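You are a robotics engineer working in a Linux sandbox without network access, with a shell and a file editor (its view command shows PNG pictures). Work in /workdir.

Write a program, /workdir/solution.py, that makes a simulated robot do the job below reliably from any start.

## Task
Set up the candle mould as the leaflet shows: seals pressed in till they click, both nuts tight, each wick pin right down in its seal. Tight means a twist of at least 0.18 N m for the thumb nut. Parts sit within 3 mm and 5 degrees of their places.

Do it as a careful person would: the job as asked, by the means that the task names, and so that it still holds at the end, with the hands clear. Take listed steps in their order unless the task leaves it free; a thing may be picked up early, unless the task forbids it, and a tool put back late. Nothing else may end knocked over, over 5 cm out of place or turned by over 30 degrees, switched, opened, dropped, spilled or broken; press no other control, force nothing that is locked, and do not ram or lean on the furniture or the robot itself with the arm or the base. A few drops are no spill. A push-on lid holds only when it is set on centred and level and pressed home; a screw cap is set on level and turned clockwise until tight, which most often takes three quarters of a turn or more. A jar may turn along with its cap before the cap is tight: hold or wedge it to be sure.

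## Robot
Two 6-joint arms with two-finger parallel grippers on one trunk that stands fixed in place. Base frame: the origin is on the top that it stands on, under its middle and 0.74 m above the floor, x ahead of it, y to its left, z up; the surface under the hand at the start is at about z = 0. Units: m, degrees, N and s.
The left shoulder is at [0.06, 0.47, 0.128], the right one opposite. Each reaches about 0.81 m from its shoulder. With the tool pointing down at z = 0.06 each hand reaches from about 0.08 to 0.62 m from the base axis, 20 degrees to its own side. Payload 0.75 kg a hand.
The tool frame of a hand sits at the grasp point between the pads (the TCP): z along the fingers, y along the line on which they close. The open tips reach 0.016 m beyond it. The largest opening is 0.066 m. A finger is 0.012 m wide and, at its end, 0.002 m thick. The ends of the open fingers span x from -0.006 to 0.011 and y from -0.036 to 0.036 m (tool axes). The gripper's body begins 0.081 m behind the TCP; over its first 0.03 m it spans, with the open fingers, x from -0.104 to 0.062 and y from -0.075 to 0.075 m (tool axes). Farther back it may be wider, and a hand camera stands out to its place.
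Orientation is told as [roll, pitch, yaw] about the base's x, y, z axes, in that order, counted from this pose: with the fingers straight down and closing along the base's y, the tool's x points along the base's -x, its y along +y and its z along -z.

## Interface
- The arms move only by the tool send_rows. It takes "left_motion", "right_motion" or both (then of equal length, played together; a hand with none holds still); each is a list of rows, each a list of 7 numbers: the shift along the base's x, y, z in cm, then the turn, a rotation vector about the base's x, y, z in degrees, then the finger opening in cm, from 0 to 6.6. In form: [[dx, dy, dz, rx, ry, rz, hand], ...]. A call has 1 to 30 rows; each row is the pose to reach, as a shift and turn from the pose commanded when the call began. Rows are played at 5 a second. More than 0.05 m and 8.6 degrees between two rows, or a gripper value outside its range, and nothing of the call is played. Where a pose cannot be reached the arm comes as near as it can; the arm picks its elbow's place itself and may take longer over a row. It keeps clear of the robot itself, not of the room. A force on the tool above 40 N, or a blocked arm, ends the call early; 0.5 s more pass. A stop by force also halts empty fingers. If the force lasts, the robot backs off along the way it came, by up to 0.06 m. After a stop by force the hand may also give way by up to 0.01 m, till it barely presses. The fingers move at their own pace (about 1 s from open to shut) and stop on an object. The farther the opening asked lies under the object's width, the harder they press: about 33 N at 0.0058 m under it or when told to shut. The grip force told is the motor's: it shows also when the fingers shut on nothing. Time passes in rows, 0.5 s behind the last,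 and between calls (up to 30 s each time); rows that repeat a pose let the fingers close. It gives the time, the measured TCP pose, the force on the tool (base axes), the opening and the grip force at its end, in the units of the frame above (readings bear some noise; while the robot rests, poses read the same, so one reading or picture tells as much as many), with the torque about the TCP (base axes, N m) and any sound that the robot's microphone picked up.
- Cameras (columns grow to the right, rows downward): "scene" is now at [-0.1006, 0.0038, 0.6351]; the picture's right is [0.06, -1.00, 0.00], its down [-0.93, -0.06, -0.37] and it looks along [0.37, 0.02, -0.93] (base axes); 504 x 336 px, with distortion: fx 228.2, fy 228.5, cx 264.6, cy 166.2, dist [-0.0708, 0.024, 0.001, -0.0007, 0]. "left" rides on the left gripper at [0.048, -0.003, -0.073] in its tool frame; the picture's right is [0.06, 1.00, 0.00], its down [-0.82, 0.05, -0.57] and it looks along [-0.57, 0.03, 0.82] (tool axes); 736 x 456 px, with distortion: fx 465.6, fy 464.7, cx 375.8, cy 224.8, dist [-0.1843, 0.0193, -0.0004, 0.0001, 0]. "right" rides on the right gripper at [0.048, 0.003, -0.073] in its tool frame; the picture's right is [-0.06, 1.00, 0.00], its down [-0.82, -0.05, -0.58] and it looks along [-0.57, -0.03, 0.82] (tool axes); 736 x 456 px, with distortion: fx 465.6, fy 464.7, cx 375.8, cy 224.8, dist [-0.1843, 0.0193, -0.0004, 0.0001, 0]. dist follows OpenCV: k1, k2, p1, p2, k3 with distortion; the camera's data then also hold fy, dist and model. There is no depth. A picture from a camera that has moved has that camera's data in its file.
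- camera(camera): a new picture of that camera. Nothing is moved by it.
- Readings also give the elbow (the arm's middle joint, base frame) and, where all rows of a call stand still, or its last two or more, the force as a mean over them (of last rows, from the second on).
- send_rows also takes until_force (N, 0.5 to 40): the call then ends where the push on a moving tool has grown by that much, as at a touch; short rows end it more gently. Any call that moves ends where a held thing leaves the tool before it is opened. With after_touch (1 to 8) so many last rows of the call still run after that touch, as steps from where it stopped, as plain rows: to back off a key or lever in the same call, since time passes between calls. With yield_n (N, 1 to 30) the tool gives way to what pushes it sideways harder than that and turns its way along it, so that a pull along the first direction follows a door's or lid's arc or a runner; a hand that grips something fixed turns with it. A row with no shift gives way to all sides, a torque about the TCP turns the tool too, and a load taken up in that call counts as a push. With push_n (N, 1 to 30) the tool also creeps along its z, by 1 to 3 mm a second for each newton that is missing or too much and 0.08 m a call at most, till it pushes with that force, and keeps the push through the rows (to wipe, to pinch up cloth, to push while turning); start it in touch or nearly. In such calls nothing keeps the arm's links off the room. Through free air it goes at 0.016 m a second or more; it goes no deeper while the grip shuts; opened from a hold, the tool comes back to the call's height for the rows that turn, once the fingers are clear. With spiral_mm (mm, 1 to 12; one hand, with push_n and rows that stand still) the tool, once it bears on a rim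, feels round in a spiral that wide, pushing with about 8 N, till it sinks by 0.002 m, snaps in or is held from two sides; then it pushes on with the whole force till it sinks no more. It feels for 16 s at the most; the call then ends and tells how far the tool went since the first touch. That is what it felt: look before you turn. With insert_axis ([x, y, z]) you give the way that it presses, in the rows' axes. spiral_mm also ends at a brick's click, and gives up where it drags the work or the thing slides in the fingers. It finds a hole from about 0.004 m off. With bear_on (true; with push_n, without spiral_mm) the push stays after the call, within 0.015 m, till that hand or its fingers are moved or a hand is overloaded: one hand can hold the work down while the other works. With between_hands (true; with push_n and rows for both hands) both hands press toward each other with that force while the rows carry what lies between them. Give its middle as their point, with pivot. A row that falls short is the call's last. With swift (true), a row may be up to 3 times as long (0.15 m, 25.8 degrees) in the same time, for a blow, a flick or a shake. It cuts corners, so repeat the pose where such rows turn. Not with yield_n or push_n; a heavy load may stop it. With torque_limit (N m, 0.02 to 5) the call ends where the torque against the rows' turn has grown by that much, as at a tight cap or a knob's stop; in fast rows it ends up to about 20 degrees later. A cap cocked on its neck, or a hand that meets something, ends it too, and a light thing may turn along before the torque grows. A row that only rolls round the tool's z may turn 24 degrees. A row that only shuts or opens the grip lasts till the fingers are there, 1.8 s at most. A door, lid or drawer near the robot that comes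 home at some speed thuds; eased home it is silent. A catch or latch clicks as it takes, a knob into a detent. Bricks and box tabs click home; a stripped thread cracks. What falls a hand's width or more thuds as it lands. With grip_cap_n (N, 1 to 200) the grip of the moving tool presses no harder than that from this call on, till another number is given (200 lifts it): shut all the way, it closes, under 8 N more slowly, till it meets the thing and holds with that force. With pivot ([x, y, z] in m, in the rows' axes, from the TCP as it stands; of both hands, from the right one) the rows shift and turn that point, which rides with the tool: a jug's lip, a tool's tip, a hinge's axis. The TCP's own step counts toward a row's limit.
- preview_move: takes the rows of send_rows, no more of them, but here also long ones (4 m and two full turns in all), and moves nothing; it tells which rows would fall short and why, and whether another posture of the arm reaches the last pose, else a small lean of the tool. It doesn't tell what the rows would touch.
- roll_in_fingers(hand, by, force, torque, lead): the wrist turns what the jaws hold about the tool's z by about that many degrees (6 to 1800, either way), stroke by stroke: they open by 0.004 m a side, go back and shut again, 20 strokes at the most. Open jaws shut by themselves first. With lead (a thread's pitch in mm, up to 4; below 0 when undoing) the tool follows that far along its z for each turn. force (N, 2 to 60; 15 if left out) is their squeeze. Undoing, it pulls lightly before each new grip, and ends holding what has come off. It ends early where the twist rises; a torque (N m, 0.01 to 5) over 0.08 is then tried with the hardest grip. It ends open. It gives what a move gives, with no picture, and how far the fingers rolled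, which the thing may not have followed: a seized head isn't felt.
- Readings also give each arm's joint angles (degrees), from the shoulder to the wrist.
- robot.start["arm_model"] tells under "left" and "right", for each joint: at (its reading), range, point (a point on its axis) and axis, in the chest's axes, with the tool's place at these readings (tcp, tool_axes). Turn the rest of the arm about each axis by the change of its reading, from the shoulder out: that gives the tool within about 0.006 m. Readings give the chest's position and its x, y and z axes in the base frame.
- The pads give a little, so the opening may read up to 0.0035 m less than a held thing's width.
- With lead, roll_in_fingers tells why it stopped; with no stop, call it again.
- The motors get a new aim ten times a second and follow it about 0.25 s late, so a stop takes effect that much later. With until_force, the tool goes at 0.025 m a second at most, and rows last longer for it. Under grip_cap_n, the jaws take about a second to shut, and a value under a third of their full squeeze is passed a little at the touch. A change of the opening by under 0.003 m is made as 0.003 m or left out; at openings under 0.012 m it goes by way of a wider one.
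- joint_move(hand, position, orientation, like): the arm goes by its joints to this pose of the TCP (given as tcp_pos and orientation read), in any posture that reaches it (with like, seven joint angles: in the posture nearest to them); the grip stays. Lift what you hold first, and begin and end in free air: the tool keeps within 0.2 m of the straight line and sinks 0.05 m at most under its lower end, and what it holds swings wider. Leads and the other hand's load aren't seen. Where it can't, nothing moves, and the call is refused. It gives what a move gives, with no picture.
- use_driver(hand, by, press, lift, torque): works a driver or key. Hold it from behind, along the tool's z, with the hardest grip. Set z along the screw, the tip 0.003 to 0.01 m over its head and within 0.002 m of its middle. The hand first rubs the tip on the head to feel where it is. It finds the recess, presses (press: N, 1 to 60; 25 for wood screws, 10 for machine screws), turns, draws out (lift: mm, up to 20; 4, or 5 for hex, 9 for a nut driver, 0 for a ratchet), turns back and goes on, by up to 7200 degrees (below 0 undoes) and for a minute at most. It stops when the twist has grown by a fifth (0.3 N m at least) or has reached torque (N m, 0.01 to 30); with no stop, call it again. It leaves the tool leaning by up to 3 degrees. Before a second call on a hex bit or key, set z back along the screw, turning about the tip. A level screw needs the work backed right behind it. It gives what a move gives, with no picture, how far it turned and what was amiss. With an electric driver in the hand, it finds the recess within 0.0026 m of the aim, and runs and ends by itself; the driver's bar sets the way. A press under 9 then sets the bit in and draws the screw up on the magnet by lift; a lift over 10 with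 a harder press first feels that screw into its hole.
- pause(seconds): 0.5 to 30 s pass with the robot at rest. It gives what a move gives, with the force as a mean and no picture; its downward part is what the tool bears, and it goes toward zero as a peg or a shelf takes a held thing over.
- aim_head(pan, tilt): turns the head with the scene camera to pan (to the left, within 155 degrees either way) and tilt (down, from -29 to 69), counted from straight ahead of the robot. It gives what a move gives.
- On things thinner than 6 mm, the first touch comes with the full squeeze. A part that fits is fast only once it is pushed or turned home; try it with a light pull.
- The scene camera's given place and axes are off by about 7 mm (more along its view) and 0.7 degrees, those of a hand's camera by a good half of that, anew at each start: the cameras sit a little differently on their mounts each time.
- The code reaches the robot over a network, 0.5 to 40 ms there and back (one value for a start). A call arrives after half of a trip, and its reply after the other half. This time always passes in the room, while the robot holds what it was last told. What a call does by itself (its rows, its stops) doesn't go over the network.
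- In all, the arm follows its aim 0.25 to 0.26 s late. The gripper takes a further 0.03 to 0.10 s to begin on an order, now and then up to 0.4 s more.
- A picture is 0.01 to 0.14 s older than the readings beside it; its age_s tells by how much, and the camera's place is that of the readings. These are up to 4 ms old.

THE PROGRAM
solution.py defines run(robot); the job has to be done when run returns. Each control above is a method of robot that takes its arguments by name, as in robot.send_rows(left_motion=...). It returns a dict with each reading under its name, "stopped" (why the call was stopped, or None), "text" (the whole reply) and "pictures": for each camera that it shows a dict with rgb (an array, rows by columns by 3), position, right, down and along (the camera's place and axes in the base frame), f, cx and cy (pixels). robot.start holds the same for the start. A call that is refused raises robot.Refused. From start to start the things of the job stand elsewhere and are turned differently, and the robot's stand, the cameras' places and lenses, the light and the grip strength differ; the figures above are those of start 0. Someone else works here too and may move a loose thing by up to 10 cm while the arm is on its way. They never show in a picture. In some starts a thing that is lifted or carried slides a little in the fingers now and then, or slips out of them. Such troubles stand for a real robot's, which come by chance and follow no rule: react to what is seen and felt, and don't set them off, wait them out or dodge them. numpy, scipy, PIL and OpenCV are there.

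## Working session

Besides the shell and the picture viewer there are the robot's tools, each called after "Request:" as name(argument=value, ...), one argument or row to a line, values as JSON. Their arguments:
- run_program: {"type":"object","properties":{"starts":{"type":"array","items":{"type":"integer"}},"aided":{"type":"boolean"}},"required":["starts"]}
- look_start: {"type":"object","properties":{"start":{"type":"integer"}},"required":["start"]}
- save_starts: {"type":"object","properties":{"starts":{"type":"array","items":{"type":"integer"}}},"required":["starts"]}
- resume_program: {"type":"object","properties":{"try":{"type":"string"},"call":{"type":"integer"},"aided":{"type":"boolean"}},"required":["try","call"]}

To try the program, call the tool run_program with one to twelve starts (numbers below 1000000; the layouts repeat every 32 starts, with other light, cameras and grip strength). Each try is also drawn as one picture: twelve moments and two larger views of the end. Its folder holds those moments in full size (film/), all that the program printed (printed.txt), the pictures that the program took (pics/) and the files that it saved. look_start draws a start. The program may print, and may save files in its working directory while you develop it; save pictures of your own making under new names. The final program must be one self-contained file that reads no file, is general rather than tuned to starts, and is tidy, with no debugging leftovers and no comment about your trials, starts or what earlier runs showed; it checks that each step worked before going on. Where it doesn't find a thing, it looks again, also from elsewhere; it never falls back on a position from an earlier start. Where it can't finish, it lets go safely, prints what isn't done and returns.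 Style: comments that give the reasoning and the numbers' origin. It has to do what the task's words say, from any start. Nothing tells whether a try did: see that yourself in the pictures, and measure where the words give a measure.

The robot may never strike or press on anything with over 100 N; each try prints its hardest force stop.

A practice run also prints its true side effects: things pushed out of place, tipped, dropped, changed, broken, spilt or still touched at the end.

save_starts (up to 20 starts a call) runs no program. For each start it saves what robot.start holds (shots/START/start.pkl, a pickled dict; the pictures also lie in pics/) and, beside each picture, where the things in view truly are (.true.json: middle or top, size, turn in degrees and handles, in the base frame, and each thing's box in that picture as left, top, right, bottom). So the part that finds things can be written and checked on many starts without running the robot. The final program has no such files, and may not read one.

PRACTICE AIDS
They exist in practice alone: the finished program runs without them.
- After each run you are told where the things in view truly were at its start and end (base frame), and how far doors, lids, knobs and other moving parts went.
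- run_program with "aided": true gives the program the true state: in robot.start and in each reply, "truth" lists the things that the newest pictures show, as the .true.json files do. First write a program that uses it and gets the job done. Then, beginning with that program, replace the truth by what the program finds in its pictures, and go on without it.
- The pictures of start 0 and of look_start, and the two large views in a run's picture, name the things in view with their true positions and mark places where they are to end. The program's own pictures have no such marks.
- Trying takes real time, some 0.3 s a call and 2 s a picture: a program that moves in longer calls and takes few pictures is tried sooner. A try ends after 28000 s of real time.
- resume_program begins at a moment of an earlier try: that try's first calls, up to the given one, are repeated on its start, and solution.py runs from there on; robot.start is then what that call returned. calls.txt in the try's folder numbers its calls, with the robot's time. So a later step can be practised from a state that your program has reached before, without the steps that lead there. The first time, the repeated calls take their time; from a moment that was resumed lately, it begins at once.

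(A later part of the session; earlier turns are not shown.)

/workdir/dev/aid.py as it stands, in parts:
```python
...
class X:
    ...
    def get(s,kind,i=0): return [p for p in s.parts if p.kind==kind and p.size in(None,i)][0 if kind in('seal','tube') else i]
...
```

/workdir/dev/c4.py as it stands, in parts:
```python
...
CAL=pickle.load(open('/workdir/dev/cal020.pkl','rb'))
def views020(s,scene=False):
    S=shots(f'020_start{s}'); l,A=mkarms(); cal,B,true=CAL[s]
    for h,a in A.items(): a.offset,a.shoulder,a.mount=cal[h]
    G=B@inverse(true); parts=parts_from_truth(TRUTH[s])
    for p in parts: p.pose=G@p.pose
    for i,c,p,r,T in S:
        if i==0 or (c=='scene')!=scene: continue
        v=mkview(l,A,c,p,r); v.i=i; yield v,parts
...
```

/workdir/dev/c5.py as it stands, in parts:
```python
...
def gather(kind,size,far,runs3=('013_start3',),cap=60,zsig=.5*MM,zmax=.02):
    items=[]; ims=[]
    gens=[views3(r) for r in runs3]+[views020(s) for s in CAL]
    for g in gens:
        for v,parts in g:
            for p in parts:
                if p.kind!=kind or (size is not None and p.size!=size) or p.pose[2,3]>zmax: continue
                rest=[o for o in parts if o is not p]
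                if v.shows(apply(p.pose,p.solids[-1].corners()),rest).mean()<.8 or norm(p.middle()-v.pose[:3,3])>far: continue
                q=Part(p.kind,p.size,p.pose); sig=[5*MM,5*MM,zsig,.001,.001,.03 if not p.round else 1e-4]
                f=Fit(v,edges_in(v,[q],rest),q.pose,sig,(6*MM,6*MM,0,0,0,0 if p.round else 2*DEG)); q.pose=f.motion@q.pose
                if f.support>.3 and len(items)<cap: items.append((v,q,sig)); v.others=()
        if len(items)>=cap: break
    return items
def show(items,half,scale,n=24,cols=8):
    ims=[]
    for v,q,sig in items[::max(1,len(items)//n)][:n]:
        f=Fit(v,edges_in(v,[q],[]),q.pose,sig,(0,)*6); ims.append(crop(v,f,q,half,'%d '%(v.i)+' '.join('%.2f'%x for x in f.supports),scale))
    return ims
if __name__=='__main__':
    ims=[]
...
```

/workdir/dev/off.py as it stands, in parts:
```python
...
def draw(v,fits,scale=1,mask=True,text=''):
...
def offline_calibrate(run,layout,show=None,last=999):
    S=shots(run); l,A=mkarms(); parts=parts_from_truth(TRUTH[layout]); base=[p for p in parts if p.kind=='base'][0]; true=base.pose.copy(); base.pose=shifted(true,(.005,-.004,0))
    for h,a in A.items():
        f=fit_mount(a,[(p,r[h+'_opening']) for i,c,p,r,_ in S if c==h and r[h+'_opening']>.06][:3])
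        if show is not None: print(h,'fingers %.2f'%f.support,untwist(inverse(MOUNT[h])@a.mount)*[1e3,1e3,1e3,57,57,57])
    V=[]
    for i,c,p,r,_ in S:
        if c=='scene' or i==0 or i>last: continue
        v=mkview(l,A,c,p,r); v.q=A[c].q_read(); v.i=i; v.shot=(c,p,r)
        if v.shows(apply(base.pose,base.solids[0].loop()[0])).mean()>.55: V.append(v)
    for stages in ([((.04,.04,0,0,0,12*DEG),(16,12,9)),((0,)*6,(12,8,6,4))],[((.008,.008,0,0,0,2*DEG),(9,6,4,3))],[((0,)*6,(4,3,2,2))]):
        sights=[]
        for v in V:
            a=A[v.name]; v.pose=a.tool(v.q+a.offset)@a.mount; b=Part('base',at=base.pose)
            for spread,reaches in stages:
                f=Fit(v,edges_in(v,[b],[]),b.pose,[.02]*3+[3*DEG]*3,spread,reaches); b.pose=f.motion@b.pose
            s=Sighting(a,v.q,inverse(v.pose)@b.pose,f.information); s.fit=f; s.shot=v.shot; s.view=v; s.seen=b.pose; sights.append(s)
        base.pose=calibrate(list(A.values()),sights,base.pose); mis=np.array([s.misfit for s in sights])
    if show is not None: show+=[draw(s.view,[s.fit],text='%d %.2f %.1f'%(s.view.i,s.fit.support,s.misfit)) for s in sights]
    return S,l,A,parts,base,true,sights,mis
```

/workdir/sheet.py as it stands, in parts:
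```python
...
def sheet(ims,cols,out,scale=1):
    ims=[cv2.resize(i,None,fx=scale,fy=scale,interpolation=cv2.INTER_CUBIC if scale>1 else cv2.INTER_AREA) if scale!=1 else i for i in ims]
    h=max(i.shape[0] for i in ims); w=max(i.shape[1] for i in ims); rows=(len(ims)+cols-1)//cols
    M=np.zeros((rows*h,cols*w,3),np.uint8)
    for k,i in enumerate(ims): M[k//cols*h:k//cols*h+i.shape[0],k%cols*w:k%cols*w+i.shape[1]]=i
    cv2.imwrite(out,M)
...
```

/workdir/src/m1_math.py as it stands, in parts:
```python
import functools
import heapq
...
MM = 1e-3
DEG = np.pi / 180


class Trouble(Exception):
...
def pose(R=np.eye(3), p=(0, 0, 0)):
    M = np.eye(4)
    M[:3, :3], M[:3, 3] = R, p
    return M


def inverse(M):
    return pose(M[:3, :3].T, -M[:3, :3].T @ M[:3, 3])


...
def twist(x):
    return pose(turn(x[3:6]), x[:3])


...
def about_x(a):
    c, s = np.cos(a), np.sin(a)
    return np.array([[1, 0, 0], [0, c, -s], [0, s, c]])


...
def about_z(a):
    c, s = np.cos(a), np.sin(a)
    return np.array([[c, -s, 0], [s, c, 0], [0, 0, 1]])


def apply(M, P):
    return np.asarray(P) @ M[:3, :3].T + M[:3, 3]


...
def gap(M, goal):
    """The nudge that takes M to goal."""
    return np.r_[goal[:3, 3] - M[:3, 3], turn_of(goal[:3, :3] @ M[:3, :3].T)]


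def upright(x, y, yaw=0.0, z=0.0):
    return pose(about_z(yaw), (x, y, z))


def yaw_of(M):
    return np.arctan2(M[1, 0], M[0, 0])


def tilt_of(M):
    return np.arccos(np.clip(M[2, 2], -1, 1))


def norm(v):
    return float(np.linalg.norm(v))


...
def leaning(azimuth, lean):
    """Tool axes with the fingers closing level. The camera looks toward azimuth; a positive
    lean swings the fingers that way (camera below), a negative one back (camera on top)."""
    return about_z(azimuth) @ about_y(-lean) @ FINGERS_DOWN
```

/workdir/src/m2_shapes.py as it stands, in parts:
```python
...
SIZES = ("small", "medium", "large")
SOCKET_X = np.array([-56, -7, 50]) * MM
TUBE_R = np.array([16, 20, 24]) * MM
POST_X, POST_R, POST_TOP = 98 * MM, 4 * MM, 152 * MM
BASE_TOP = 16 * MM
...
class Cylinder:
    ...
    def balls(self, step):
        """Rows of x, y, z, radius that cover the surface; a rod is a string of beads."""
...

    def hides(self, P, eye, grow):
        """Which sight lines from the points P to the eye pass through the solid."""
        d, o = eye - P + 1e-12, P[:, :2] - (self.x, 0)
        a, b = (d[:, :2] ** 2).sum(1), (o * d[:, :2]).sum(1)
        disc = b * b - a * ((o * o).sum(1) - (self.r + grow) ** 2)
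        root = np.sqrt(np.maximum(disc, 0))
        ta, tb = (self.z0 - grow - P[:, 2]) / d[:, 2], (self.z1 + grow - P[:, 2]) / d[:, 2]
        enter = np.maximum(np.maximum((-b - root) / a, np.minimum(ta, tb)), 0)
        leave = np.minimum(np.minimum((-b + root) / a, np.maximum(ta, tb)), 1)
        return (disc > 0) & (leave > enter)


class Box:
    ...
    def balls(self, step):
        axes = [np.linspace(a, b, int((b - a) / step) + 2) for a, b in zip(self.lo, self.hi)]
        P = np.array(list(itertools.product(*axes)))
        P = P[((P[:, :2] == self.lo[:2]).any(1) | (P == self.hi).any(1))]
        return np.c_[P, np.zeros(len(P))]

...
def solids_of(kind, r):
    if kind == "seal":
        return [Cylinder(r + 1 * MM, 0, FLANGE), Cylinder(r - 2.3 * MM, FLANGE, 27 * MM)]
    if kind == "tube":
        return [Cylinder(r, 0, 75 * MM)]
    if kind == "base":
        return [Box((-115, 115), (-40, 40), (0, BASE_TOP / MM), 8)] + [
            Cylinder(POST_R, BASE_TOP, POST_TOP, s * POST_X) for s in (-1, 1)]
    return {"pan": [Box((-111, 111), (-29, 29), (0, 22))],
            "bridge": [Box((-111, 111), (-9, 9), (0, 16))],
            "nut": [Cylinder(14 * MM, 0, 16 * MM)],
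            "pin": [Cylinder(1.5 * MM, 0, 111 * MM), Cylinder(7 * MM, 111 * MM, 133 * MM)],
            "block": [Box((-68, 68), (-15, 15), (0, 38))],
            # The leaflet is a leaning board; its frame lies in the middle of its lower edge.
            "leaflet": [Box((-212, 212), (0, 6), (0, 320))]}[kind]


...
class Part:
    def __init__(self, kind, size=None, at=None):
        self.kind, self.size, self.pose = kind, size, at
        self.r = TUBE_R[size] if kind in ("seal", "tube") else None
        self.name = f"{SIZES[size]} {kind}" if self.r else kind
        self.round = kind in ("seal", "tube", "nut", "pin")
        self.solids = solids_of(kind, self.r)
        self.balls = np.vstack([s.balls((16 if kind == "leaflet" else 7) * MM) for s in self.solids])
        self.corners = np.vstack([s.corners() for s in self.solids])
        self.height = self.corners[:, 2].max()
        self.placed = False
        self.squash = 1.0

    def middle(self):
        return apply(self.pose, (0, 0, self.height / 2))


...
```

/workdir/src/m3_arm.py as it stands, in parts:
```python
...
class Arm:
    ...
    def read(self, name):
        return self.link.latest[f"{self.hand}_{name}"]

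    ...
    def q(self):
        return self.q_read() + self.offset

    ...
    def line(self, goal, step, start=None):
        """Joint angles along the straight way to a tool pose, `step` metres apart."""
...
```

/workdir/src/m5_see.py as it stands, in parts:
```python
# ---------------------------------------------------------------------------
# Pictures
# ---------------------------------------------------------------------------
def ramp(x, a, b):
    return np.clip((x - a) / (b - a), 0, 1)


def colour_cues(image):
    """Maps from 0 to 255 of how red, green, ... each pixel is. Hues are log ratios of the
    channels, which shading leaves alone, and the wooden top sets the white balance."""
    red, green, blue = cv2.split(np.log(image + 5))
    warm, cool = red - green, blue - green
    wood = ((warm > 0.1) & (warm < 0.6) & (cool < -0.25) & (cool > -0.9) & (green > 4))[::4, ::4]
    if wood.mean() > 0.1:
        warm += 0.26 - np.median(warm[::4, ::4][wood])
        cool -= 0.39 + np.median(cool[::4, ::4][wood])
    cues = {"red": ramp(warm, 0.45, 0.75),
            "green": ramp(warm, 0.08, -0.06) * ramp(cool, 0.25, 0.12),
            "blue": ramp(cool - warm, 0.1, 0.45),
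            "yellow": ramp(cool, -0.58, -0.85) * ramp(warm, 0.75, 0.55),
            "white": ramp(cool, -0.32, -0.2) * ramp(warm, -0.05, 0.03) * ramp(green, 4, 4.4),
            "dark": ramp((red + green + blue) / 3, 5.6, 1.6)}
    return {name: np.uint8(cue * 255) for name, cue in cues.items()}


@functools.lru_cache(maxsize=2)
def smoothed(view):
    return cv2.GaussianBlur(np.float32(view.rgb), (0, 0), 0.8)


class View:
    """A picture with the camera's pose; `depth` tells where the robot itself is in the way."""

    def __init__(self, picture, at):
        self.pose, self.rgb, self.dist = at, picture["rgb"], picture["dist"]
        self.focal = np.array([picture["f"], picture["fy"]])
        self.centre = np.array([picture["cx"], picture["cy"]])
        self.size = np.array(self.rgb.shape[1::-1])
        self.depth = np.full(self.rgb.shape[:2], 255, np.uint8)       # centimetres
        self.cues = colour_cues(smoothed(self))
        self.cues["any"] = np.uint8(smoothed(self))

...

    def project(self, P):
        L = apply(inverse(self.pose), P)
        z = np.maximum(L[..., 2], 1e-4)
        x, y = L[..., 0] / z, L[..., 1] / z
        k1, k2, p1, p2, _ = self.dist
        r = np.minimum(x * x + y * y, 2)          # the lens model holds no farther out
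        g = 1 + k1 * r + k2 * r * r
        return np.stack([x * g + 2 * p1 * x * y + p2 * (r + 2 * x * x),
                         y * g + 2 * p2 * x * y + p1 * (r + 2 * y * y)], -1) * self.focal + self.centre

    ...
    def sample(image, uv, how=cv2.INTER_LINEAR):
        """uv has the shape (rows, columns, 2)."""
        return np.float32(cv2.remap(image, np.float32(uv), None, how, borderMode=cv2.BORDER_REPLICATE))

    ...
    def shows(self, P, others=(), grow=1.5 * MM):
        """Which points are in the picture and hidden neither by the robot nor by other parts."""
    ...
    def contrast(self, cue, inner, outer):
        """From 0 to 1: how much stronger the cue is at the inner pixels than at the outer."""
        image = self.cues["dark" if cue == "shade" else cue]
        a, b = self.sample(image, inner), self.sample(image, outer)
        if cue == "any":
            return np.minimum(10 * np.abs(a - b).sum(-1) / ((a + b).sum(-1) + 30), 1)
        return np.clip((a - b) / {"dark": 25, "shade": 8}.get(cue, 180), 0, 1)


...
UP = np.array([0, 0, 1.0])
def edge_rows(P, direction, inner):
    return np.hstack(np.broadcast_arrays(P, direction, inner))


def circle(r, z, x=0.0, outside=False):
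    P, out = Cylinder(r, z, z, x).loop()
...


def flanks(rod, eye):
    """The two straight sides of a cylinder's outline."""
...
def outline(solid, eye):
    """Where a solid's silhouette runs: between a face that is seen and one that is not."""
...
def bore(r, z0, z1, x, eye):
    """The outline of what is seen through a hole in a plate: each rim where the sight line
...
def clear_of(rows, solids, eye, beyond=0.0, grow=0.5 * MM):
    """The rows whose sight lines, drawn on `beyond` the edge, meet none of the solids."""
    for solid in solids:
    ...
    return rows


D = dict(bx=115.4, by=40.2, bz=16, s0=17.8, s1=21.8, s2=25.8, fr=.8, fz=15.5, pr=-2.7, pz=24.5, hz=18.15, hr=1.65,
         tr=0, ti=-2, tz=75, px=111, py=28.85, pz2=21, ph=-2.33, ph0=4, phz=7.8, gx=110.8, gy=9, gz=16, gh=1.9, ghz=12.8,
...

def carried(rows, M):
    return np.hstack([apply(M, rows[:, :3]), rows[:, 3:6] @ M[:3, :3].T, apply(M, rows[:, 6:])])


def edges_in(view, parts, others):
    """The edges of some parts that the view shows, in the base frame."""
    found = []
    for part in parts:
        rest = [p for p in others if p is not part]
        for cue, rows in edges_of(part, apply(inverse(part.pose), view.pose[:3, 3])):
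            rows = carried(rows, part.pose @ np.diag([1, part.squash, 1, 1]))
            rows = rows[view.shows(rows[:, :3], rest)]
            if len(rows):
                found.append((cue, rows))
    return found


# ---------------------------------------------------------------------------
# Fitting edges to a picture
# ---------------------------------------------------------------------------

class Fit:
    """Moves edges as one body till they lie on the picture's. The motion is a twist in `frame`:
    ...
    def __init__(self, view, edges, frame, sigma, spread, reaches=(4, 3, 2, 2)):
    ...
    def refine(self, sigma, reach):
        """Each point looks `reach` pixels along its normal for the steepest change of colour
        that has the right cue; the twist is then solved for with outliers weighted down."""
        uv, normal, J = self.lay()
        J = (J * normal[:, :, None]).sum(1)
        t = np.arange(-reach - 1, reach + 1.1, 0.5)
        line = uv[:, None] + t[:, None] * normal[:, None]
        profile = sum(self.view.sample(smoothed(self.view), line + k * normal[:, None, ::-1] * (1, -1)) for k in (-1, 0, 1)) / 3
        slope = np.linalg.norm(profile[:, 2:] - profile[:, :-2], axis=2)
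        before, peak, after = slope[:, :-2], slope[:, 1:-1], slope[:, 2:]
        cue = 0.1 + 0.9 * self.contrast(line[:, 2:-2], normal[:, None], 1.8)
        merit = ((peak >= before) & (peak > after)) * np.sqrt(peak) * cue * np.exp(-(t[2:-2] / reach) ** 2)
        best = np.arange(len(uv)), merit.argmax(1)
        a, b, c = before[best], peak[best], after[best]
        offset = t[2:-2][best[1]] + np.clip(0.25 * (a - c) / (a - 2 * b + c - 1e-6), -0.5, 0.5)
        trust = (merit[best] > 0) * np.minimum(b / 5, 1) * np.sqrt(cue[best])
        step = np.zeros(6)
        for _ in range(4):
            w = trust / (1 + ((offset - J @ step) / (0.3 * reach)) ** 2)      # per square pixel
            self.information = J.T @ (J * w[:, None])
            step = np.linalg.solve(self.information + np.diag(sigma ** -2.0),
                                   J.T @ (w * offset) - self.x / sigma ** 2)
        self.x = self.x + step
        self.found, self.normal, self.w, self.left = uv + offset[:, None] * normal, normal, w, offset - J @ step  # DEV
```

View /workdir/v/a.png

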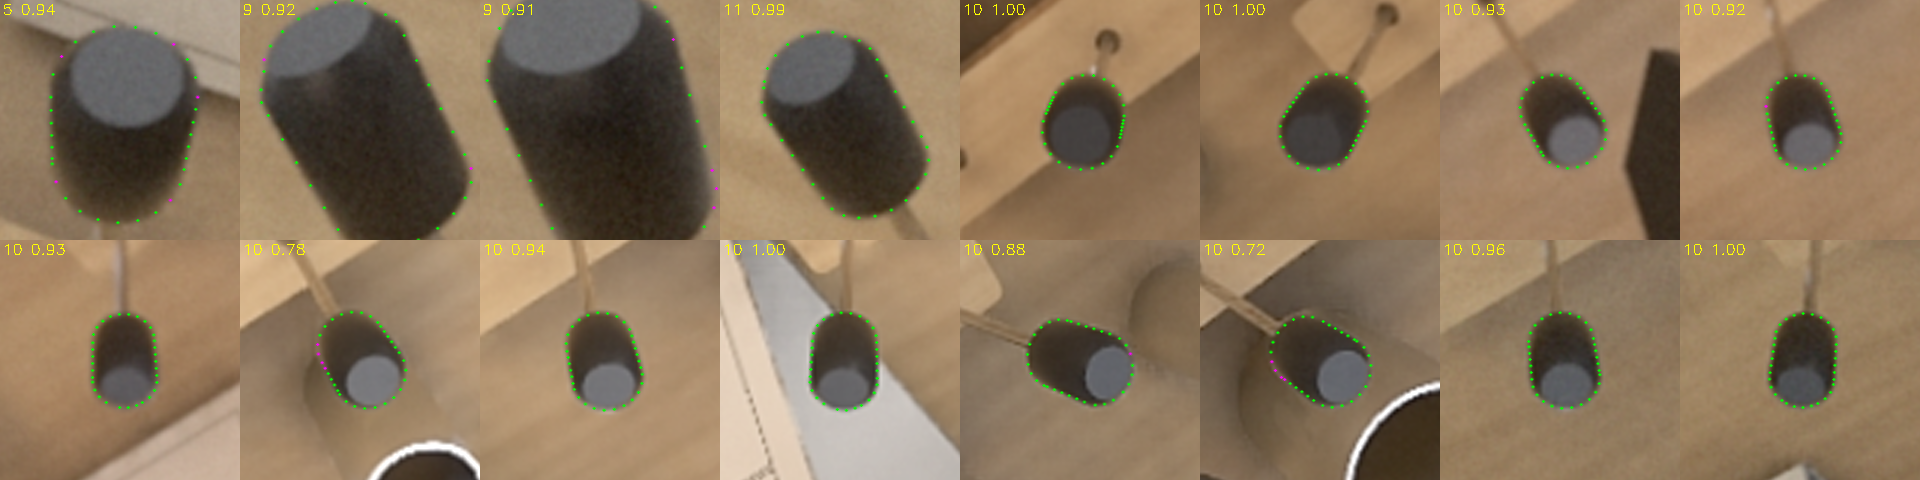

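```bash
cd /workdir; cp -r src src_old1; python3 - <<'E'
s=open('src/m5_see.py').read()
a=s.index("D = dict("); b=s.index("def carried(")
s=s[:a]+'''def joint_outline(solids, eye):
    """The silhouette of several solids together."""
    return np.vstack([clear_of(outline(s, eye), [o for o in solids if o is not s], eye, 1, 0) for s in solids])


def edges_of(part, eye):
    """The edges that an eye, given in the part's frame, sees of it. The sizes are those of the
    edges as they show, bevels included, fitted to pictures from all sides."""
    above = eye[2] > part.height
    if part.kind == "base":
        slab, *posts = part.solids
        sockets = np.vstack([circle(r + 1.8 * MM, BASE_TOP, x) for r, x in zip(TUBE_R, SOCKET_X)])
        return [("green", clear_of(outline(slab, eye), posts, eye, 1, 1.5 * MM)),
                ("shade", clear_of(sockets, posts, eye, 0, 1.5 * MM)),
                ("any", np.vstack([flanks(Cylinder(POST_R, 0.03, 0.149, post.x), eye) for post in posts]))]
    if part.kind == "seal":
        flange, plug = Cylinder(part.r + 0.8 * MM, 0, 15.5 * MM), Cylinder(part.r - 2.7 * MM, 15.5 * MM, 24.5 * MM)
        return [("red", joint_outline([flange, plug], eye))] + above * [("dark", circle(1.65 * MM, 18.15 * MM))]
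    if part.kind == "tube":
        # Polished steel mirrors its surroundings: only the rim stands out, and the inside is
        # dark only while the lower end is shut.
        rim = [("any" if part.held else "dark", circle(part.r - 2 * MM, part.height)),
               ("any", circle(part.r, part.height))]
        return above * rim + part.held * [("any", outline(part.solids[0], eye)[::2])]
    if part.kind == "pan":
        walls = [Box((-111, 111), y, (0, 22)) for y in ((-29, -26), (26, 29))]
        walls += [Box(x, (-29, 29), (0, 22)) for x in ((-111, -84), (84, 111))]
        holes = np.vstack([bore(r - 2.33 * MM, 4 * MM, 7.8 * MM, x, eye) for r, x in zip(TUBE_R, SOCKET_X)])
        return [("blue", outline(Box((-111, 111), (-28.85, 28.85), (0, 21)), eye)),
                ("any", clear_of(holes, walls, eye)[::1 + 3 * part.placed])]
    if part.kind == "bridge":
        holes = [circle(1.9 * MM, 12.8 * MM, x) for x in SOCKET_X]
        holes += [circle(4.3 * MM, 14 * MM, x) for x in (-POST_X, POST_X) if not part.placed]
        return [("yellow", outline(part.solids[0], eye))] + above * [("dark", np.vstack(holes))]
    if part.kind == "nut":
        # The brass top may glint white, or stand against the yellow bridge.
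        knurl = outline(Cylinder(13.3 * MM, 5.5 * MM, part.height), eye)
        return [("yellow", knurl[::2]), ("any", knurl[1::2]), ("any", circle(13.2 * MM, part.height)[::2]),
                ("any" if part.held or part.placed else "dark", circle(4 * MM, part.height))]
    if part.kind == "pin":
        head = [Cylinder(6.75 * MM, 114 * MM, 130 * MM), Cylinder(5.1 * MM, 130 * MM, part.height)]
        shaft = flanks(Cylinder(1.5 * MM, 4 * MM, 110 * MM), eye)
        return [("dark", joint_outline(head, eye))] + part.held * [("any", clear_of(shaft, head, eye))]
    t = np.linspace(0, 1, 24)[:, None]
    corners = np.array([(-0.21, 0, 0.15), (-0.21, 0, 0), (0.21, 0, 0), (0.21, 0, 0.15)])
    return [("white", np.vstack([edge_rows(a + t * (b - a), b - a, (0, 0, 0.1)) for a, b in zip(corners, corners[1:])]))]


'''+s[b:]
a=s.index("def edges_in("); b=s.index("# ---------------------------------------------------------------------------\n# Fitting edges")
s=s[:a]+'''def edges_in(view, parts, others):
    """The edges of some parts that the view shows, in the base frame, and what share they are
    of those that it would show with nothing in the way."""
    found, total = [], 1e-9
    for part in parts:
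        rest = [p for p in others if p is not part]
        for cue, rows in edges_of(part, apply(inverse(part.pose), view.pose[:3, 3])):
            total += len(rows)
            rows = carried(rows, part.pose @ np.diag([1, part.squash, 1, 1]))
            rows = rows[view.shows(rows[:, :3], rest)]
            if len(rows):
                found.append((cue, rows))
    return found, sum(len(rows) for _, rows in found) / total


'''+s[b:]
s=s.replace('"blue": ramp(cool - warm, 0.1, 0.45)','"blue": ramp(cool, -0.05, 0.2) * ramp(warm, 0, -0.12)')
s=s.replace('{"dark": 25, "shade": 8}.get(cue, 180)','{"dark": 25, "shade": 8}.get(cue, 150)')
open('src/m5_see.py','w').write(s)
s=open('src/m2_shapes.py').read()
s=s.replace("SOCKET_X = np.array([-56, -7, 50]) * MM","SOCKET_X = np.array([-56.1, -7.05, 50]) * MM")
s=s.replace("Box((-115, 115), (-40, 40), (0, BASE_TOP / MM), 8)","Box((-115.4, 115.4), (-40.2, 40.2), (0, BASE_TOP / MM), 8)")
s=s.replace('"bridge": [Box((-111, 111), (-9, 9), (0, 16))]','"bridge": [Box((-110.8, 110.8), (-9, 9), (0, 16))]')
s=s.replace("Cylinder(1.5 * MM, 0, 111 * MM), Cylinder(7 * MM, 111 * MM, 133 * MM)","Cylinder(1.5 * MM, 0, 113 * MM), Cylinder(7 * MM, 113 * MM, 133 * MM)")
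s=s.replace("        self.placed = False\n","        self.placed = self.held = False\n")
open('src/m2_shapes.py','w').write(s)
E
cat > src/m7_search.py <<'E'
# ---------------------------------------------------------------------------
# Finding things on the table
# ---------------------------------------------------------------------------

CELL = 2.5 * MM
TABLE = np.stack(np.meshgrid(np.arange(-0.12, 0.72, CELL), np.arange(-0.66, 0.66, CELL), [0.0],
                             indexing="ij"), -1)[:, :, 0]
# The cue that a thing fills its footprint with, and the height at which it does.
MARK = {"base": ("green", 14 * MM), "leaflet": ("white", 0), "seal": ("red", 15 * MM),
        "tube": ("dark", 75 * MM), "pan": ("blue", 12 * MM), "bridge": ("yellow", 10 * MM),
        "nut": ("yellow", 12 * MM), "pin": ("dark", 127 * MM)}
# How things stand, where it isn't flat on the table: the pins in their block, the leaflet leaning.
STANCE = {"pin": pose(p=(0, 0, 5 * MM)), "leaflet": pose(about_x(-35 * DEG))}


def plan_view(views, cue, height, screens):
    """A cue from 0 to 1 on a level plane, averaged over the views; and how well each cell is seen."""
    total, weight = np.zeros((2, *TABLE.shape[:2]), np.float32)
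    for view in views:
        P = TABLE + height * UP
        seen = np.float32(view.shows(P.reshape(-1, 3), screens).reshape(P.shape[:2]))
        value = view.sample(view.cues[cue], view.project(P)) / 255
        if cue == "dark":
            # Exposure differs from picture to picture, so darkness counts against the surroundings.
            around = cv2.blur(value * seen, (31, 31)) / (cv2.blur(seen, (31, 31)) + 1e-3)
            value = np.clip((value - around) / 0.12, 0, 1)
        seen *= view.sharpness(P)
        total, weight = total + seen * value, weight + seen
    return total / (weight + 1e-6), weight


def candidates(part, stance, marks, seen, count):
    """The poses at which the part's footprint is best filled and its surroundings empty."""
    solid = part.solids[-1 if part.kind == "pin" else 0]
    shape = apply(stance, solid.corners())
    half = int(np.linalg.norm(shape[:, :2], axis=1).max() / CELL) + 5
    marks = np.where(seen > 0, marks, 0.2).astype(np.float32)
    best, best_yaw = np.full(marks.shape, -1.0), np.zeros(marks.shape)
    for yaw in [0] if part.round and tilt_of(stance) < 0.1 else np.arange(-180, 0, 4) * DEG:
        inside = np.zeros((2 * half + 1,) * 2, np.float32)
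        cells = (shape @ about_z(yaw).T)[:, 1::-1] / CELL + half
        cv2.fillConvexPoly(inside, cv2.convexHull(np.int32(cells * 16)), 1, shift=4)
        band = cv2.dilate(inside, cv2.getStructuringElement(cv2.MORPH_ELLIPSE, (7, 7))) - inside
        match = cv2.filter2D(marks, -1, inside / inside.sum() - band / band.sum())
        best, best_yaw = np.maximum(best, match), np.where(match > best, yaw, best_yaw)
    found = []
    for _ in range(count):
        i, j = np.unravel_index(best.argmax(), best.shape)
        if best[i, j] > 0.15:
            found.append(upright(*TABLE[i, j, :2], best_yaw[i, j]))
        cv2.circle(best, (int(j), int(i)), min(half, 14), -1, -1)
    return found


def fit_standing(view, part, others, slack):
    """Slides the part over the table to where the view shows it; None if too little of it shows."""
    edges, share = edges_in(view, [part], others)
    if share < 0.3:
        return None
    turning = 0.0 if part.round and tilt_of(part.pose) < 0.1 else 1.0
    frame = upright(*part.middle()[:2], yaw_of(part.pose))
    fit = Fit(view, edges, frame, np.array([slack, slack, 1e-5, 1e-5, 1e-5, 3 * DEG * turning + 1e-5]),
              (slack, slack, 0, 0, 0, 3 * DEG * turning))
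    fit.weight = share ** 2 * float(view.sharpness(part.middle()))
    return fit


def appraise(part, at, views, others):
    """From 0 to 1, how well the views bear out that the part stands near `at`; and its best pose."""
    trial = copy.copy(part)
    trial.pose, others = at, [p for p in others if p is not part]
    fits = [fit for view in views if (fit := fit_standing(view, trial, others, view.slack))]
    if not fits:
        return 0.0, at
    weight, support = np.array([(fit.weight, fit.support) for fit in fits]).T
    x = np.average([fit.x for fit in fits], axis=0, weights=weight * support ** 4 + 1e-9)
    frame = fits[0].frame
    return weight @ support / (weight.sum() + 0.03), frame @ twist(x) @ inverse(frame) @ at


def overlap(a, b):
    """Whether two parts would stand in each other."""
    def pierces(p, q):
        P = apply(inverse(q.pose) @ p.pose, p.balls[:, :3])
        return any(solid.hides(P, P.mean(0) + UP * 1e-6 if False else P + 1e-6, -1.5 * MM).any() for solid in q.solids)
    return norm(a.middle() - b.middle()) < 10 * MM or pierces(a, b) or pierces(b, a)


def search(wanted, views, known, least=0.45):
    """Gives the wanted parts, all of one kind, the poses that the views bear out best. Those
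    that aren't found keep the pose None."""
    kind = wanted[0].kind
    stance, screens = STANCE.get(kind, np.eye(4)), [p for p in known if p.kind == "leaflet"]
    marks, seen = plan_view(views, *MARK[kind], screens)
    sizes = {part.size: part for part in wanted}
    offers = []
    for part in sizes.values():
        for spot in candidates(part, stance, marks, seen, {"tube": 10, "pin": 14, "nut": 12}.get(kind, 4)):
            # Pan and bridge look alike from either end but for their holes. The base is laid
            # out, and the leaflet faces the robot, with x to the robot's right.
            for flip in (0, np.pi) if kind in ("pan", "bridge") else (0,):
                offers.append((*appraise(part, spot @ pose(about_z(flip)) @ stance, views, known), part.size))
    known = list(known)
    for score, at, size in sorted(offers, key=lambda offer: -offer[0]):
        NOTE("offer", kind, size, score, at)  # DEV
        part = next((p for p in wanted if p.size == size and p.pose is None), None)
        if part is not None and score > least:
            part.pose = at
            if any(overlap(part, other) for other in known):
                part.pose = None
            else:
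                known.append(part)
E
python3 - <<'E'
s=open('/workdir/src/m7_search.py').read()
s=s.replace("solid.hides(P, P.mean(0) + UP * 1e-6 if False else P + 1e-6, -1.5 * MM).any()","solid.contains(P, -1.5 * MM).any()")
open('/workdir/src/m7_search.py','w').write(s)
s=open('/workdir/src/m2_shapes.py').read()
s=s.replace('''    def hides(self, P, eye, grow):
        """Which sight''','''    def contains(self, P, grow):
        return ((np.hypot(P[:, 0] - self.x, P[:, 1]) < self.r + grow)
                & (P[:, 2] > self.z0 - grow) & (P[:, 2] < self.z1 + grow))

    def hides(self, P, eye, grow):
        """Which sight''')
s=s.replace('''    def hides(self, P, eye, grow):
        d = eye - P + 1e-12
        ta''','''    def contains(self, P, grow):
        return ((P > self.lo - grow) & (P < self.hi + grow)).all(1)

    def hides(self, P, eye, grow):
        d = eye - P + 1e-12
        ta''')
open('/workdir/src/m2_shapes.py','w').write(s)
s=open('/workdir/src/m1_math.py').read()
s=s.replace("import functools","import copy\nimport functools").replace("DEG = np.pi / 180\n","DEG = np.pi / 180\nNOTE = lambda *a: None  # DEV\n")
open('/workdir/src/m1_math.py','w').write(s)
s=open('/workdir/src/m5_see.py').read()
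s=s.replace('''    def __init__(self, picture, at):
        self.pose, self.rgb, self.dist = at, picture["rgb"], picture["dist"]''','''    def __init__(self, picture, at, slack=5 * MM):
        """slack is how far off its place the view may show a thing."""
        self.pose, self.slack, self.rgb, self.dist = at, slack, picture["rgb"], picture["dist"]''')
s=s.replace('''    def project(self, P):''','''    def sharpness(self, P):
        """How much the view counts at these points: fully from 1.2 pixels a millimetre on, and
        less where it grazes the table."""
        ray = self.pose[:3, 3] - P
        distance = np.linalg.norm(ray, axis=-1)
        return np.float32(np.minimum(self.focal[0] / 1200 / distance, 1) * ramp(ray[..., 2] / distance, 0.1, 0.8))

    def project(self, P):''')
open('/workdir/src/m5_see.py','w').write(s)
E
cd dev; sed -i 's/edges_in(v,\[b\],\[\])/edges_in(v,[b],[])[0]/' off.py; sed -i 's/edges_in(v,\[q\],rest)/edges_in(v,[q],rest)[0]/; s/edges_in(v,\[q\],\[\])/edges_in(v,[q],[])[0]/' c4.py c5.py
cat > s1.py <<'E'
from c4 import *
import lib
G=sys.modules['lib'].__dict__
OFF=[]
G['NOTE']=lambda *a: OFF.append(a)
def kit(): return [Part('base')],[Part('leaflet')],[Part('pan')],[Part('bridge')],[Part('seal',k) for k in range(3)],[Part('pin') for k in range(3)],[Part('tube',k) for k in range(3)],[Part('nut') for k in range(2)]
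def report(group,truth):
    out=''
    for p in group:
        if p.pose is None: out+=' MISSING %s'%p.name; continue
        t=min((t for t in truth if t.name==p.name),key=lambda t:norm(t.middle()-p.middle()),default=None)
        if t is None: out+=' ?'; continue
        d=gap(t.pose,p.pose); out+=' %.1f'%norm(d[:2]/MM)+('' if p.round else '/%.1f'%(d[5]/DEG))
    good=[];bad=[]
    for _,kind,size,score,at in OFF:
        ok=any(t.kind==kind and t.size==size and norm(gap(t.pose,at)[:2])<.015 and (t.round or norm(gap(t.pose,at)[3:])<.3) for t in truth)
        (good if ok else bad).append(score)
    OFF.clear()
    return '%s%s [%.2f|%.2f]'%(group[0].kind[:3],out,min(good,default=0),max(bad,default=0))
if __name__=='__main__':
  for s in [int(x) for x in sys.argv[2:]] or CAL:
    t0=time.time()
    V=list(views020(s)); truth=V[0][1]; V=[v for v,_ in V]
    sc=next(views020(s,True))[0]; sc.slack=12*MM
    b=[p for p in truth if p.kind=='base'][0]
    f=Fit(sc,edges_in(sc,[b],[])[0],sc.pose,np.array([.007,.007,.012]+[.7*DEG]*3),(.025,.025,0,0,0,0)); sc.pose=inverse(f.motion)@sc.pose; sc.slack=6*MM
    V={'all':V+[sc],'scene':[sc]}[sys.argv[1]]
    known=[]; line=[]
    for group in kit():
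        search(group,V,known); known+=[p for p in group if p.pose is not None]; line.append(report(group,truth))
    print(s,'  '.join(line),'%.0fs'%(time.time()-t0))
E
python3 s1.py scene
```

```text
Traceback (most recent call last):
  File "/workdir/dev/s1.py", line 30, in <module>
    search(group,V,known); known+=[p for p in group if p.pose is not None]; line.append(report(group,truth))
    ~~~~~~^^^^^^^^^^^^^^^
  File "/workdir/src/m7_search.py", line 102, in search
    offers.append((*appraise(part, spot @ pose(about_z(flip)) @ stance, views, known), part.size))
                    ~~~~~~~~^^^^^^^^^^^^^^^^^^^^^^^^^^^^^^^^^^^^^^^^^^^^^^^^^^^^^^^^^
  File "/workdir/src/m7_search.py", line 72, in appraise
    fits = [fit for view in views if (fit := fit_standing(view, trial, others, view.slack))]
                                             ~~~~~~~~~~~~^^^^^^^^^^^^^^^^^^^^^^^^^^^^^^^^^
  File "/workdir/src/m7_search.py", line 57, in fit_standing
    edges, share = edges_in(view, [part], others)
                   ~~~~~~~~^^^^^^^^^^^^^^^^^^^^^^
  File "/workdir/src/m5_see.py", line 219, in edges_in
    for cue, rows in edges_of(part, apply(inverse(part.pose), view.pose[:3, 3])):
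                     ~~~~~~~~^^^^^^^^^^^^^^^^^^^^^^^^^^^^^^^^^^^^^^^^^^^^^^^^^^^
  File "/workdir/src/m5_see.py", line 194, in edges_of
    return [("yellow", outline(part.solids[0], eye))] + above * [("dark", np.vstack(holes))]
                                                        ~~~~~~^~~~~~~~~~~~~~~~~~~~~~~~~~~~~~
TypeError: can't multiply sequence by non-int of type 'numpy.bool'
```

```bash
cd /workdir/dev; sed -i 's/above = eye\[2\] > part.height/above = bool(eye[2] > part.height)/' ../src/m5_see.py; (python3 s1.py scene > /tmp/o1.txt 2>&1 &) ; python3 s1.py all; cat /tmp/o1.txt
```

```text
0 bas 0.1/-0.0 [0.92|0.34]  lea MISSING leaflet [0.00|0.28]  pan 2.5/-0.0 [0.93|0.75]  bri 1.8/0.2 [0.89|0.74]  sea 0.2 0.3 0.8 [0.95|0.41]  pin 2.0 1.9 1.0 [0.91|0.83]  tub 371.3 1.8 2.2 [0.79|0.83]  nut 1.0 4.2 [0.91|0.61] 43s
1 bas 0.0/0.0 [0.91|0.32]  lea MISSING leaflet [0.00|0.33]  pan 0.9/-0.1 [0.92|0.68]  bri 1.4/0.1 [0.88|0.76]  sea 0.8 1.2 0.8 [0.97|0.43]  pin 2.8 3.0 2.8 [0.88|0.77]  tub 0.9 1.5 2.1 [0.87|0.87]  nut 1.1 2.7 [0.90|0.43] 43s
4 bas 0.0/0.0 [0.93|0.31]  lea MISSING leaflet [0.00|0.39]  pan 1.3/-0.5 [0.87|0.64]  bri 1.4/0.0 [0.92|0.75]  sea 0.4 0.7 0.9 [0.88|0.40]  pin 0.9 1.9 324.9 [0.86|0.84]  tub 1.3 0.4 1.2 [0.89|0.79]  nut 1.5 3.8 [0.92|0.62] 40s
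7 bas 0.0/0.0 [0.93|0.30]  lea MISSING leaflet [0.00|0.31]  pan 0.5/0.2 [0.89|0.62]  bri 0.1/0.1 [0.95|0.74]  sea 2.3 1.7 1.1 [0.91|0.49]  pin 3.3 794.5 2.4 [0.76|0.80]  tub 2.2 0.6 3.5 [0.92|0.83]  nut 0.4 0.8 [0.93|0.53] 39s
8 bas 0.0/-0.0 [0.92|0.31]  lea MISSING leaflet [0.00|0.31]  pan 0.2/0.2 [0.90|0.63]  bri 1.0/-0.1 [0.93|0.79]  sea 0.4 0.7 0.7 [0.95|0.46]  pin 2.2 2.4 2.9 [0.85|0.83]  tub 1.9 0.2 2.5 [0.83|0.81]  nut 2.2 1.7 [0.93|0.56] 35s
12 bas 0.0/0.0 [0.92|0.32]  lea 1.2/-0.3 [0.58|0.39]  pan 0.4/-0.3 [0.86|0.59]  bri 1.7/-0.4 [0.93|0.76]  sea 0.7 1.5 0.4 [0.96|0.42]  pin 3.0 2.5 3.0 [0.87|0.64]  tub 0.4 0.7 2.5 [0.90|0.82]  nut 3.5 1.9 [0.94|0.55] 34s
14 bas 0.0/-0.0 [0.93|0.35]  lea MISSING leaflet [0.00|0.09]  pan 0.8/0.5 [0.91|0.65]  bri 0.8/-0.3 [0.91|0.71]  sea 1.8 2.8 0.7 [0.94|0.47]  pin 2.8 3.7 3.3 [0.89|0.77]  tub 0.3 339.1 836.3 [0.90|0.91]  nut 0.8 0.5 [0.90|0.59] 34s
20 bas 0.0/0.0 [0.92|0.32]  lea MISSING leaflet [0.00|0.37]  pan 0.4/-0.1 [0.94|0.69]  bri 0.9/-0.3 [0.92|0.78]  sea 1.7 2.3 1.0 [0.94|0.53]  pin 2.5 3.0 274.4 [0.86|0.65]  tub 1.3 5.4 2.7 [0.79|0.88]  nut 1.3 3.2 [0.94|0.64] 34s
25 bas 0.1/-0.0 [0.92|0.33]  lea MISSING leaflet [0.00|0.20]  pan 1.2/-0.4 [0.90|0.67]  bri 0.9/0.5 [0.97|0.76]  sea 0.5 1.3 0.8 [0.95|0.46]  pin 3.1 1.8 2.5 [0.89|0.82]  tub 1.3 1.5 1.3 [0.86|0.88]  nut 1.3 1.6 [0.91|0.69] 34s
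30 bas 0.0/0.0 [0.91|0.31]  lea MISSING leaflet [0.00|0.38]  pan 1.2/-0.0 [0.95|0.73]  bri 1.1/-0.0 [0.88|0.76]  sea 1.1 1.3 1.0 [0.94|0.53]  pin 2.7 3.5 599.2 [0.90|0.76]  tub 1.9 1.9 303.2 [0.83|0.87]  nut 1.1 2.4 [0.89|0.59] 32s
0 bas 0.1/-0.1 [0.77|0.45]  lea MISSING leaflet [0.00|0.23]  pan 0.9/0.1 [0.88|0.75]  bri 1.2/0.6 [0.75|0.72]  sea 3.0 3.0 2.7 [0.80|0.75]  pin 114.9 5.0 227.1 [0.82|0.90]  tub 101.9 248.0 551.7 [0.75|0.91]  nut 2.6 4.1 [0.84|0.58] 17s
1 bas 0.1/0.1 [0.66|0.38]  lea MISSING leaflet [0.00|0.44]  pan 2.5/-0.3 [0.88|0.73]  bri 3.1/0.0 [0.70|0.69]  sea 2.8 3.2 2.0 [0.76|0.77]  pin 375.5 5.8 6.1 [0.87|0.91]  tub 496.4 178.7 347.6 [0.74|0.91]  nut 8.0 2.8 [0.69|0.65] 18s
4 bas 0.0/-0.0 [0.78|0.40]  lea MISSING leaflet [0.00|0.37]  pan 2.6/-0.5 [0.88|0.76]  bri 3.1/0.1 [0.73|0.71]  sea 2.6 1.2 1.2 [0.79|0.61]  pin 324.9 345.7 367.1 [0.67|0.84]  tub 274.0 77.5 2.8 [0.88|0.91]  nut 4.6 4.1 [0.80|0.63] 15s
7 bas 0.0/0.0 [0.71|0.41]  lea MISSING leaflet [0.00|0.30]  pan 1.3/0.3 [0.87|0.71]  bri 0.9/0.6 [0.69|0.68]  sea 5.6 5.3 2.5 [0.75|0.72]  pin 13.9 6.7 794.5 [0.74|0.80]  tub 448.6 307.3 266.8 [0.70|0.90]  nut 2.7 3.4 [0.66|0.54] 17s
8 bas 0.0/-0.1 [0.76|0.36]  lea MISSING leaflet [0.00|0.29]  pan 2.2/0.1 [0.88|0.68]  bri 2.5/-0.4 [0.77|0.73]  sea 1.9 2.9 4.0 [0.78|0.76]  pin 589.5 162.8 4.6 [0.68|0.83]  tub 460.2 178.5 272.1 [0.80|0.90]  nut 5.4 5.3 [0.75|0.59] 16s
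12 bas 0.0/0.1 [0.74|0.40]  lea MISSING leaflet [0.00|0.31]  pan 4.2/-0.3 [0.81|0.67]  bri 3.1/-0.6 [0.71|0.69]  sea 1.9 4.3 2.3 [0.76|0.75]  pin 306.6 4.2 11.1 [0.63|0.92]  tub 104.6 1.4 161.4 [0.76|0.92]  nut 4.5 9.1 [0.65|0.54] 15s
14 bas 0.1/-0.2 [0.74|0.40]  lea MISSING leaflet [0.00|0.30]  pan 1.0/0.7 [0.88|0.77]  bri 2.1/-0.2 [0.67|0.66]  sea 4.6 4.7 3.0 [0.76|0.74]  pin 9.2 5.1 102.1 [0.79|0.82]  tub 2.1 252.4 2.6 [0.87|0.91]  nut 2.7 4.3 [0.71|0.52] 17s
20 bas 0.0/0.2 [0.75|0.37]  lea MISSING leaflet [0.00|0.31]  pan 2.0/0.2 [0.87|0.71]  bri 0.9/0.1 [0.73|0.71]  sea 5.7 6.3 4.5 [0.75|0.71]  pin 7.2 5.4 107.3 [0.75|0.79]  tub 2.0 219.3 4.1 [0.86|0.91]  nut 4.3 4.2 [0.76|0.55] 16s
25 bas 0.0/-0.0 [0.68|0.38]  lea MISSING leaflet [0.00|0.38]  pan 1.7/-0.0 [0.88|0.76]  bri 2.9/0.7 [0.72|0.71]  sea 267.3 MISSING medium seal 4.1 [0.69|0.76]  pin 209.5 7.1 7.4 [0.78|0.88]  tub 325.9 160.4 134.7 [0.84|0.90]  nut 10.6 6.9 [0.61|0.49] 15s
30 bas 0.0/0.0 [0.64|0.40]  lea MISSING leaflet [0.00|0.31]  pan 3.8/0.0 [0.85|0.72]  bri 3.6/-0.2 [0.66|0.66]  sea 3.9 4.9 4.0 [0.75|0.79]  pin 115.9 12.6 9.9 [0.78|0.89]  tub 193.3 568.9 306.2 [0.71|0.89]  nut 6.5 6.1 [0.78|0.56] 14s
```

```bash
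cd /workdir/dev; python3 - <<'E'
s=open('../src/m5_see.py').read()
a=s.index("@functools.lru_cache"); b=s.index("class View")
s=s[:a]+s[b:]
s=s.replace('''        self.pose, self.slack, self.rgb, self.dist = at, slack, picture["rgb"], picture["dist"]''','''        self.pose, self.slack, self.dist = at, slack, picture["dist"]
        self.rgb = picture["rgb"]  # DEV''')
s=s.replace('''        self.size = np.array(self.rgb.shape[1::-1])
        self.depth = np.full(self.rgb.shape[:2], 255, np.uint8)       # centimetres
        self.cues = colour_cues(smoothed(self))
        self.cues["any"] = np.uint8(smoothed(self))''','''        image = cv2.GaussianBlur(np.float32(picture["rgb"]), (0, 0), 0.8)
        self.size = np.array(image.shape[1::-1])
        self.depth = np.full(image.shape[:2], 255, np.uint8)       # centimetres
        self.cues = {**colour_cues(image), "any": image}''')
s=s.replace("self.view.sample(smoothed(self.view),","self.view.sample(self.view.cues[\"any\"],")
open('../src/m5_see.py','w').write(s)
s=open('../src/m1_math.py').read().replace("import functools\n","")
open('../src/m1_math.py','w').write(s)
E
cat > s2.py <<'E'
from s1 import *
s=int(sys.argv[1])
V=list(views020(s)); truth=V[0][1]; V=[v for v,_ in V]
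sc=next(views020(s,True))[0]; sc.slack=12*MM
b=[p for p in truth if p.kind=='base'][0]; lf=[p for p in truth if p.kind=='leaflet']
f=Fit(sc,edges_in(sc,[b],[])[0],sc.pose,np.array([.007,.007,.012]+[.7*DEG]*3),(.025,.025,0,0,0,0)); sc.pose=inverse(f.motion)@sc.pose; sc.slack=6*MM
ims=[]
for VV in ([sc],V+[sc]):
  for kind in('leaflet','tube','pin'):
    m,w=plan_view(VV,*MARK[kind],lf if kind!='leaflet' else []); im=cv2.cvtColor(np.uint8(m*255),cv2.COLOR_GRAY2BGR); im[w==0]=(80,0,0)
    p=Part(kind,1 if kind=='tube' else None)
    for c in candidates(p,STANCE.get(kind,np.eye(4)),m,w,10): cv2.circle(im,(int((c[1,3]+.66)/CELL),int((c[0,3]+.12)/CELL)),12,(0,0,255),1)
    for t in truth:
        if t.kind==kind: cv2.circle(im,(int((t.pose[1,3]+.66)/CELL),int((t.pose[0,3]+.12)/CELL)),15,(0,255,0),1)
    ims.append(im[::-1,::-1])
for v in [sc]+V:
    f=fit_standing(v,lf[0],[],.01)
    if f and len(ims)<9: ims.append(cv2.resize(draw(v,[f],text='%.2f'%f.support),(528,336))); print(f.x/MM)
sheet(ims,3,'/workdir/v/a.png')
E
python3 s2.py 14
```

```text
[-0.87 -1.1   0.   -0.   -0.   11.1 ]
[ 6.71 -0.7   0.    0.    0.    5.77]
[-5.04  2.29  0.   -0.    0.    9.22]
```

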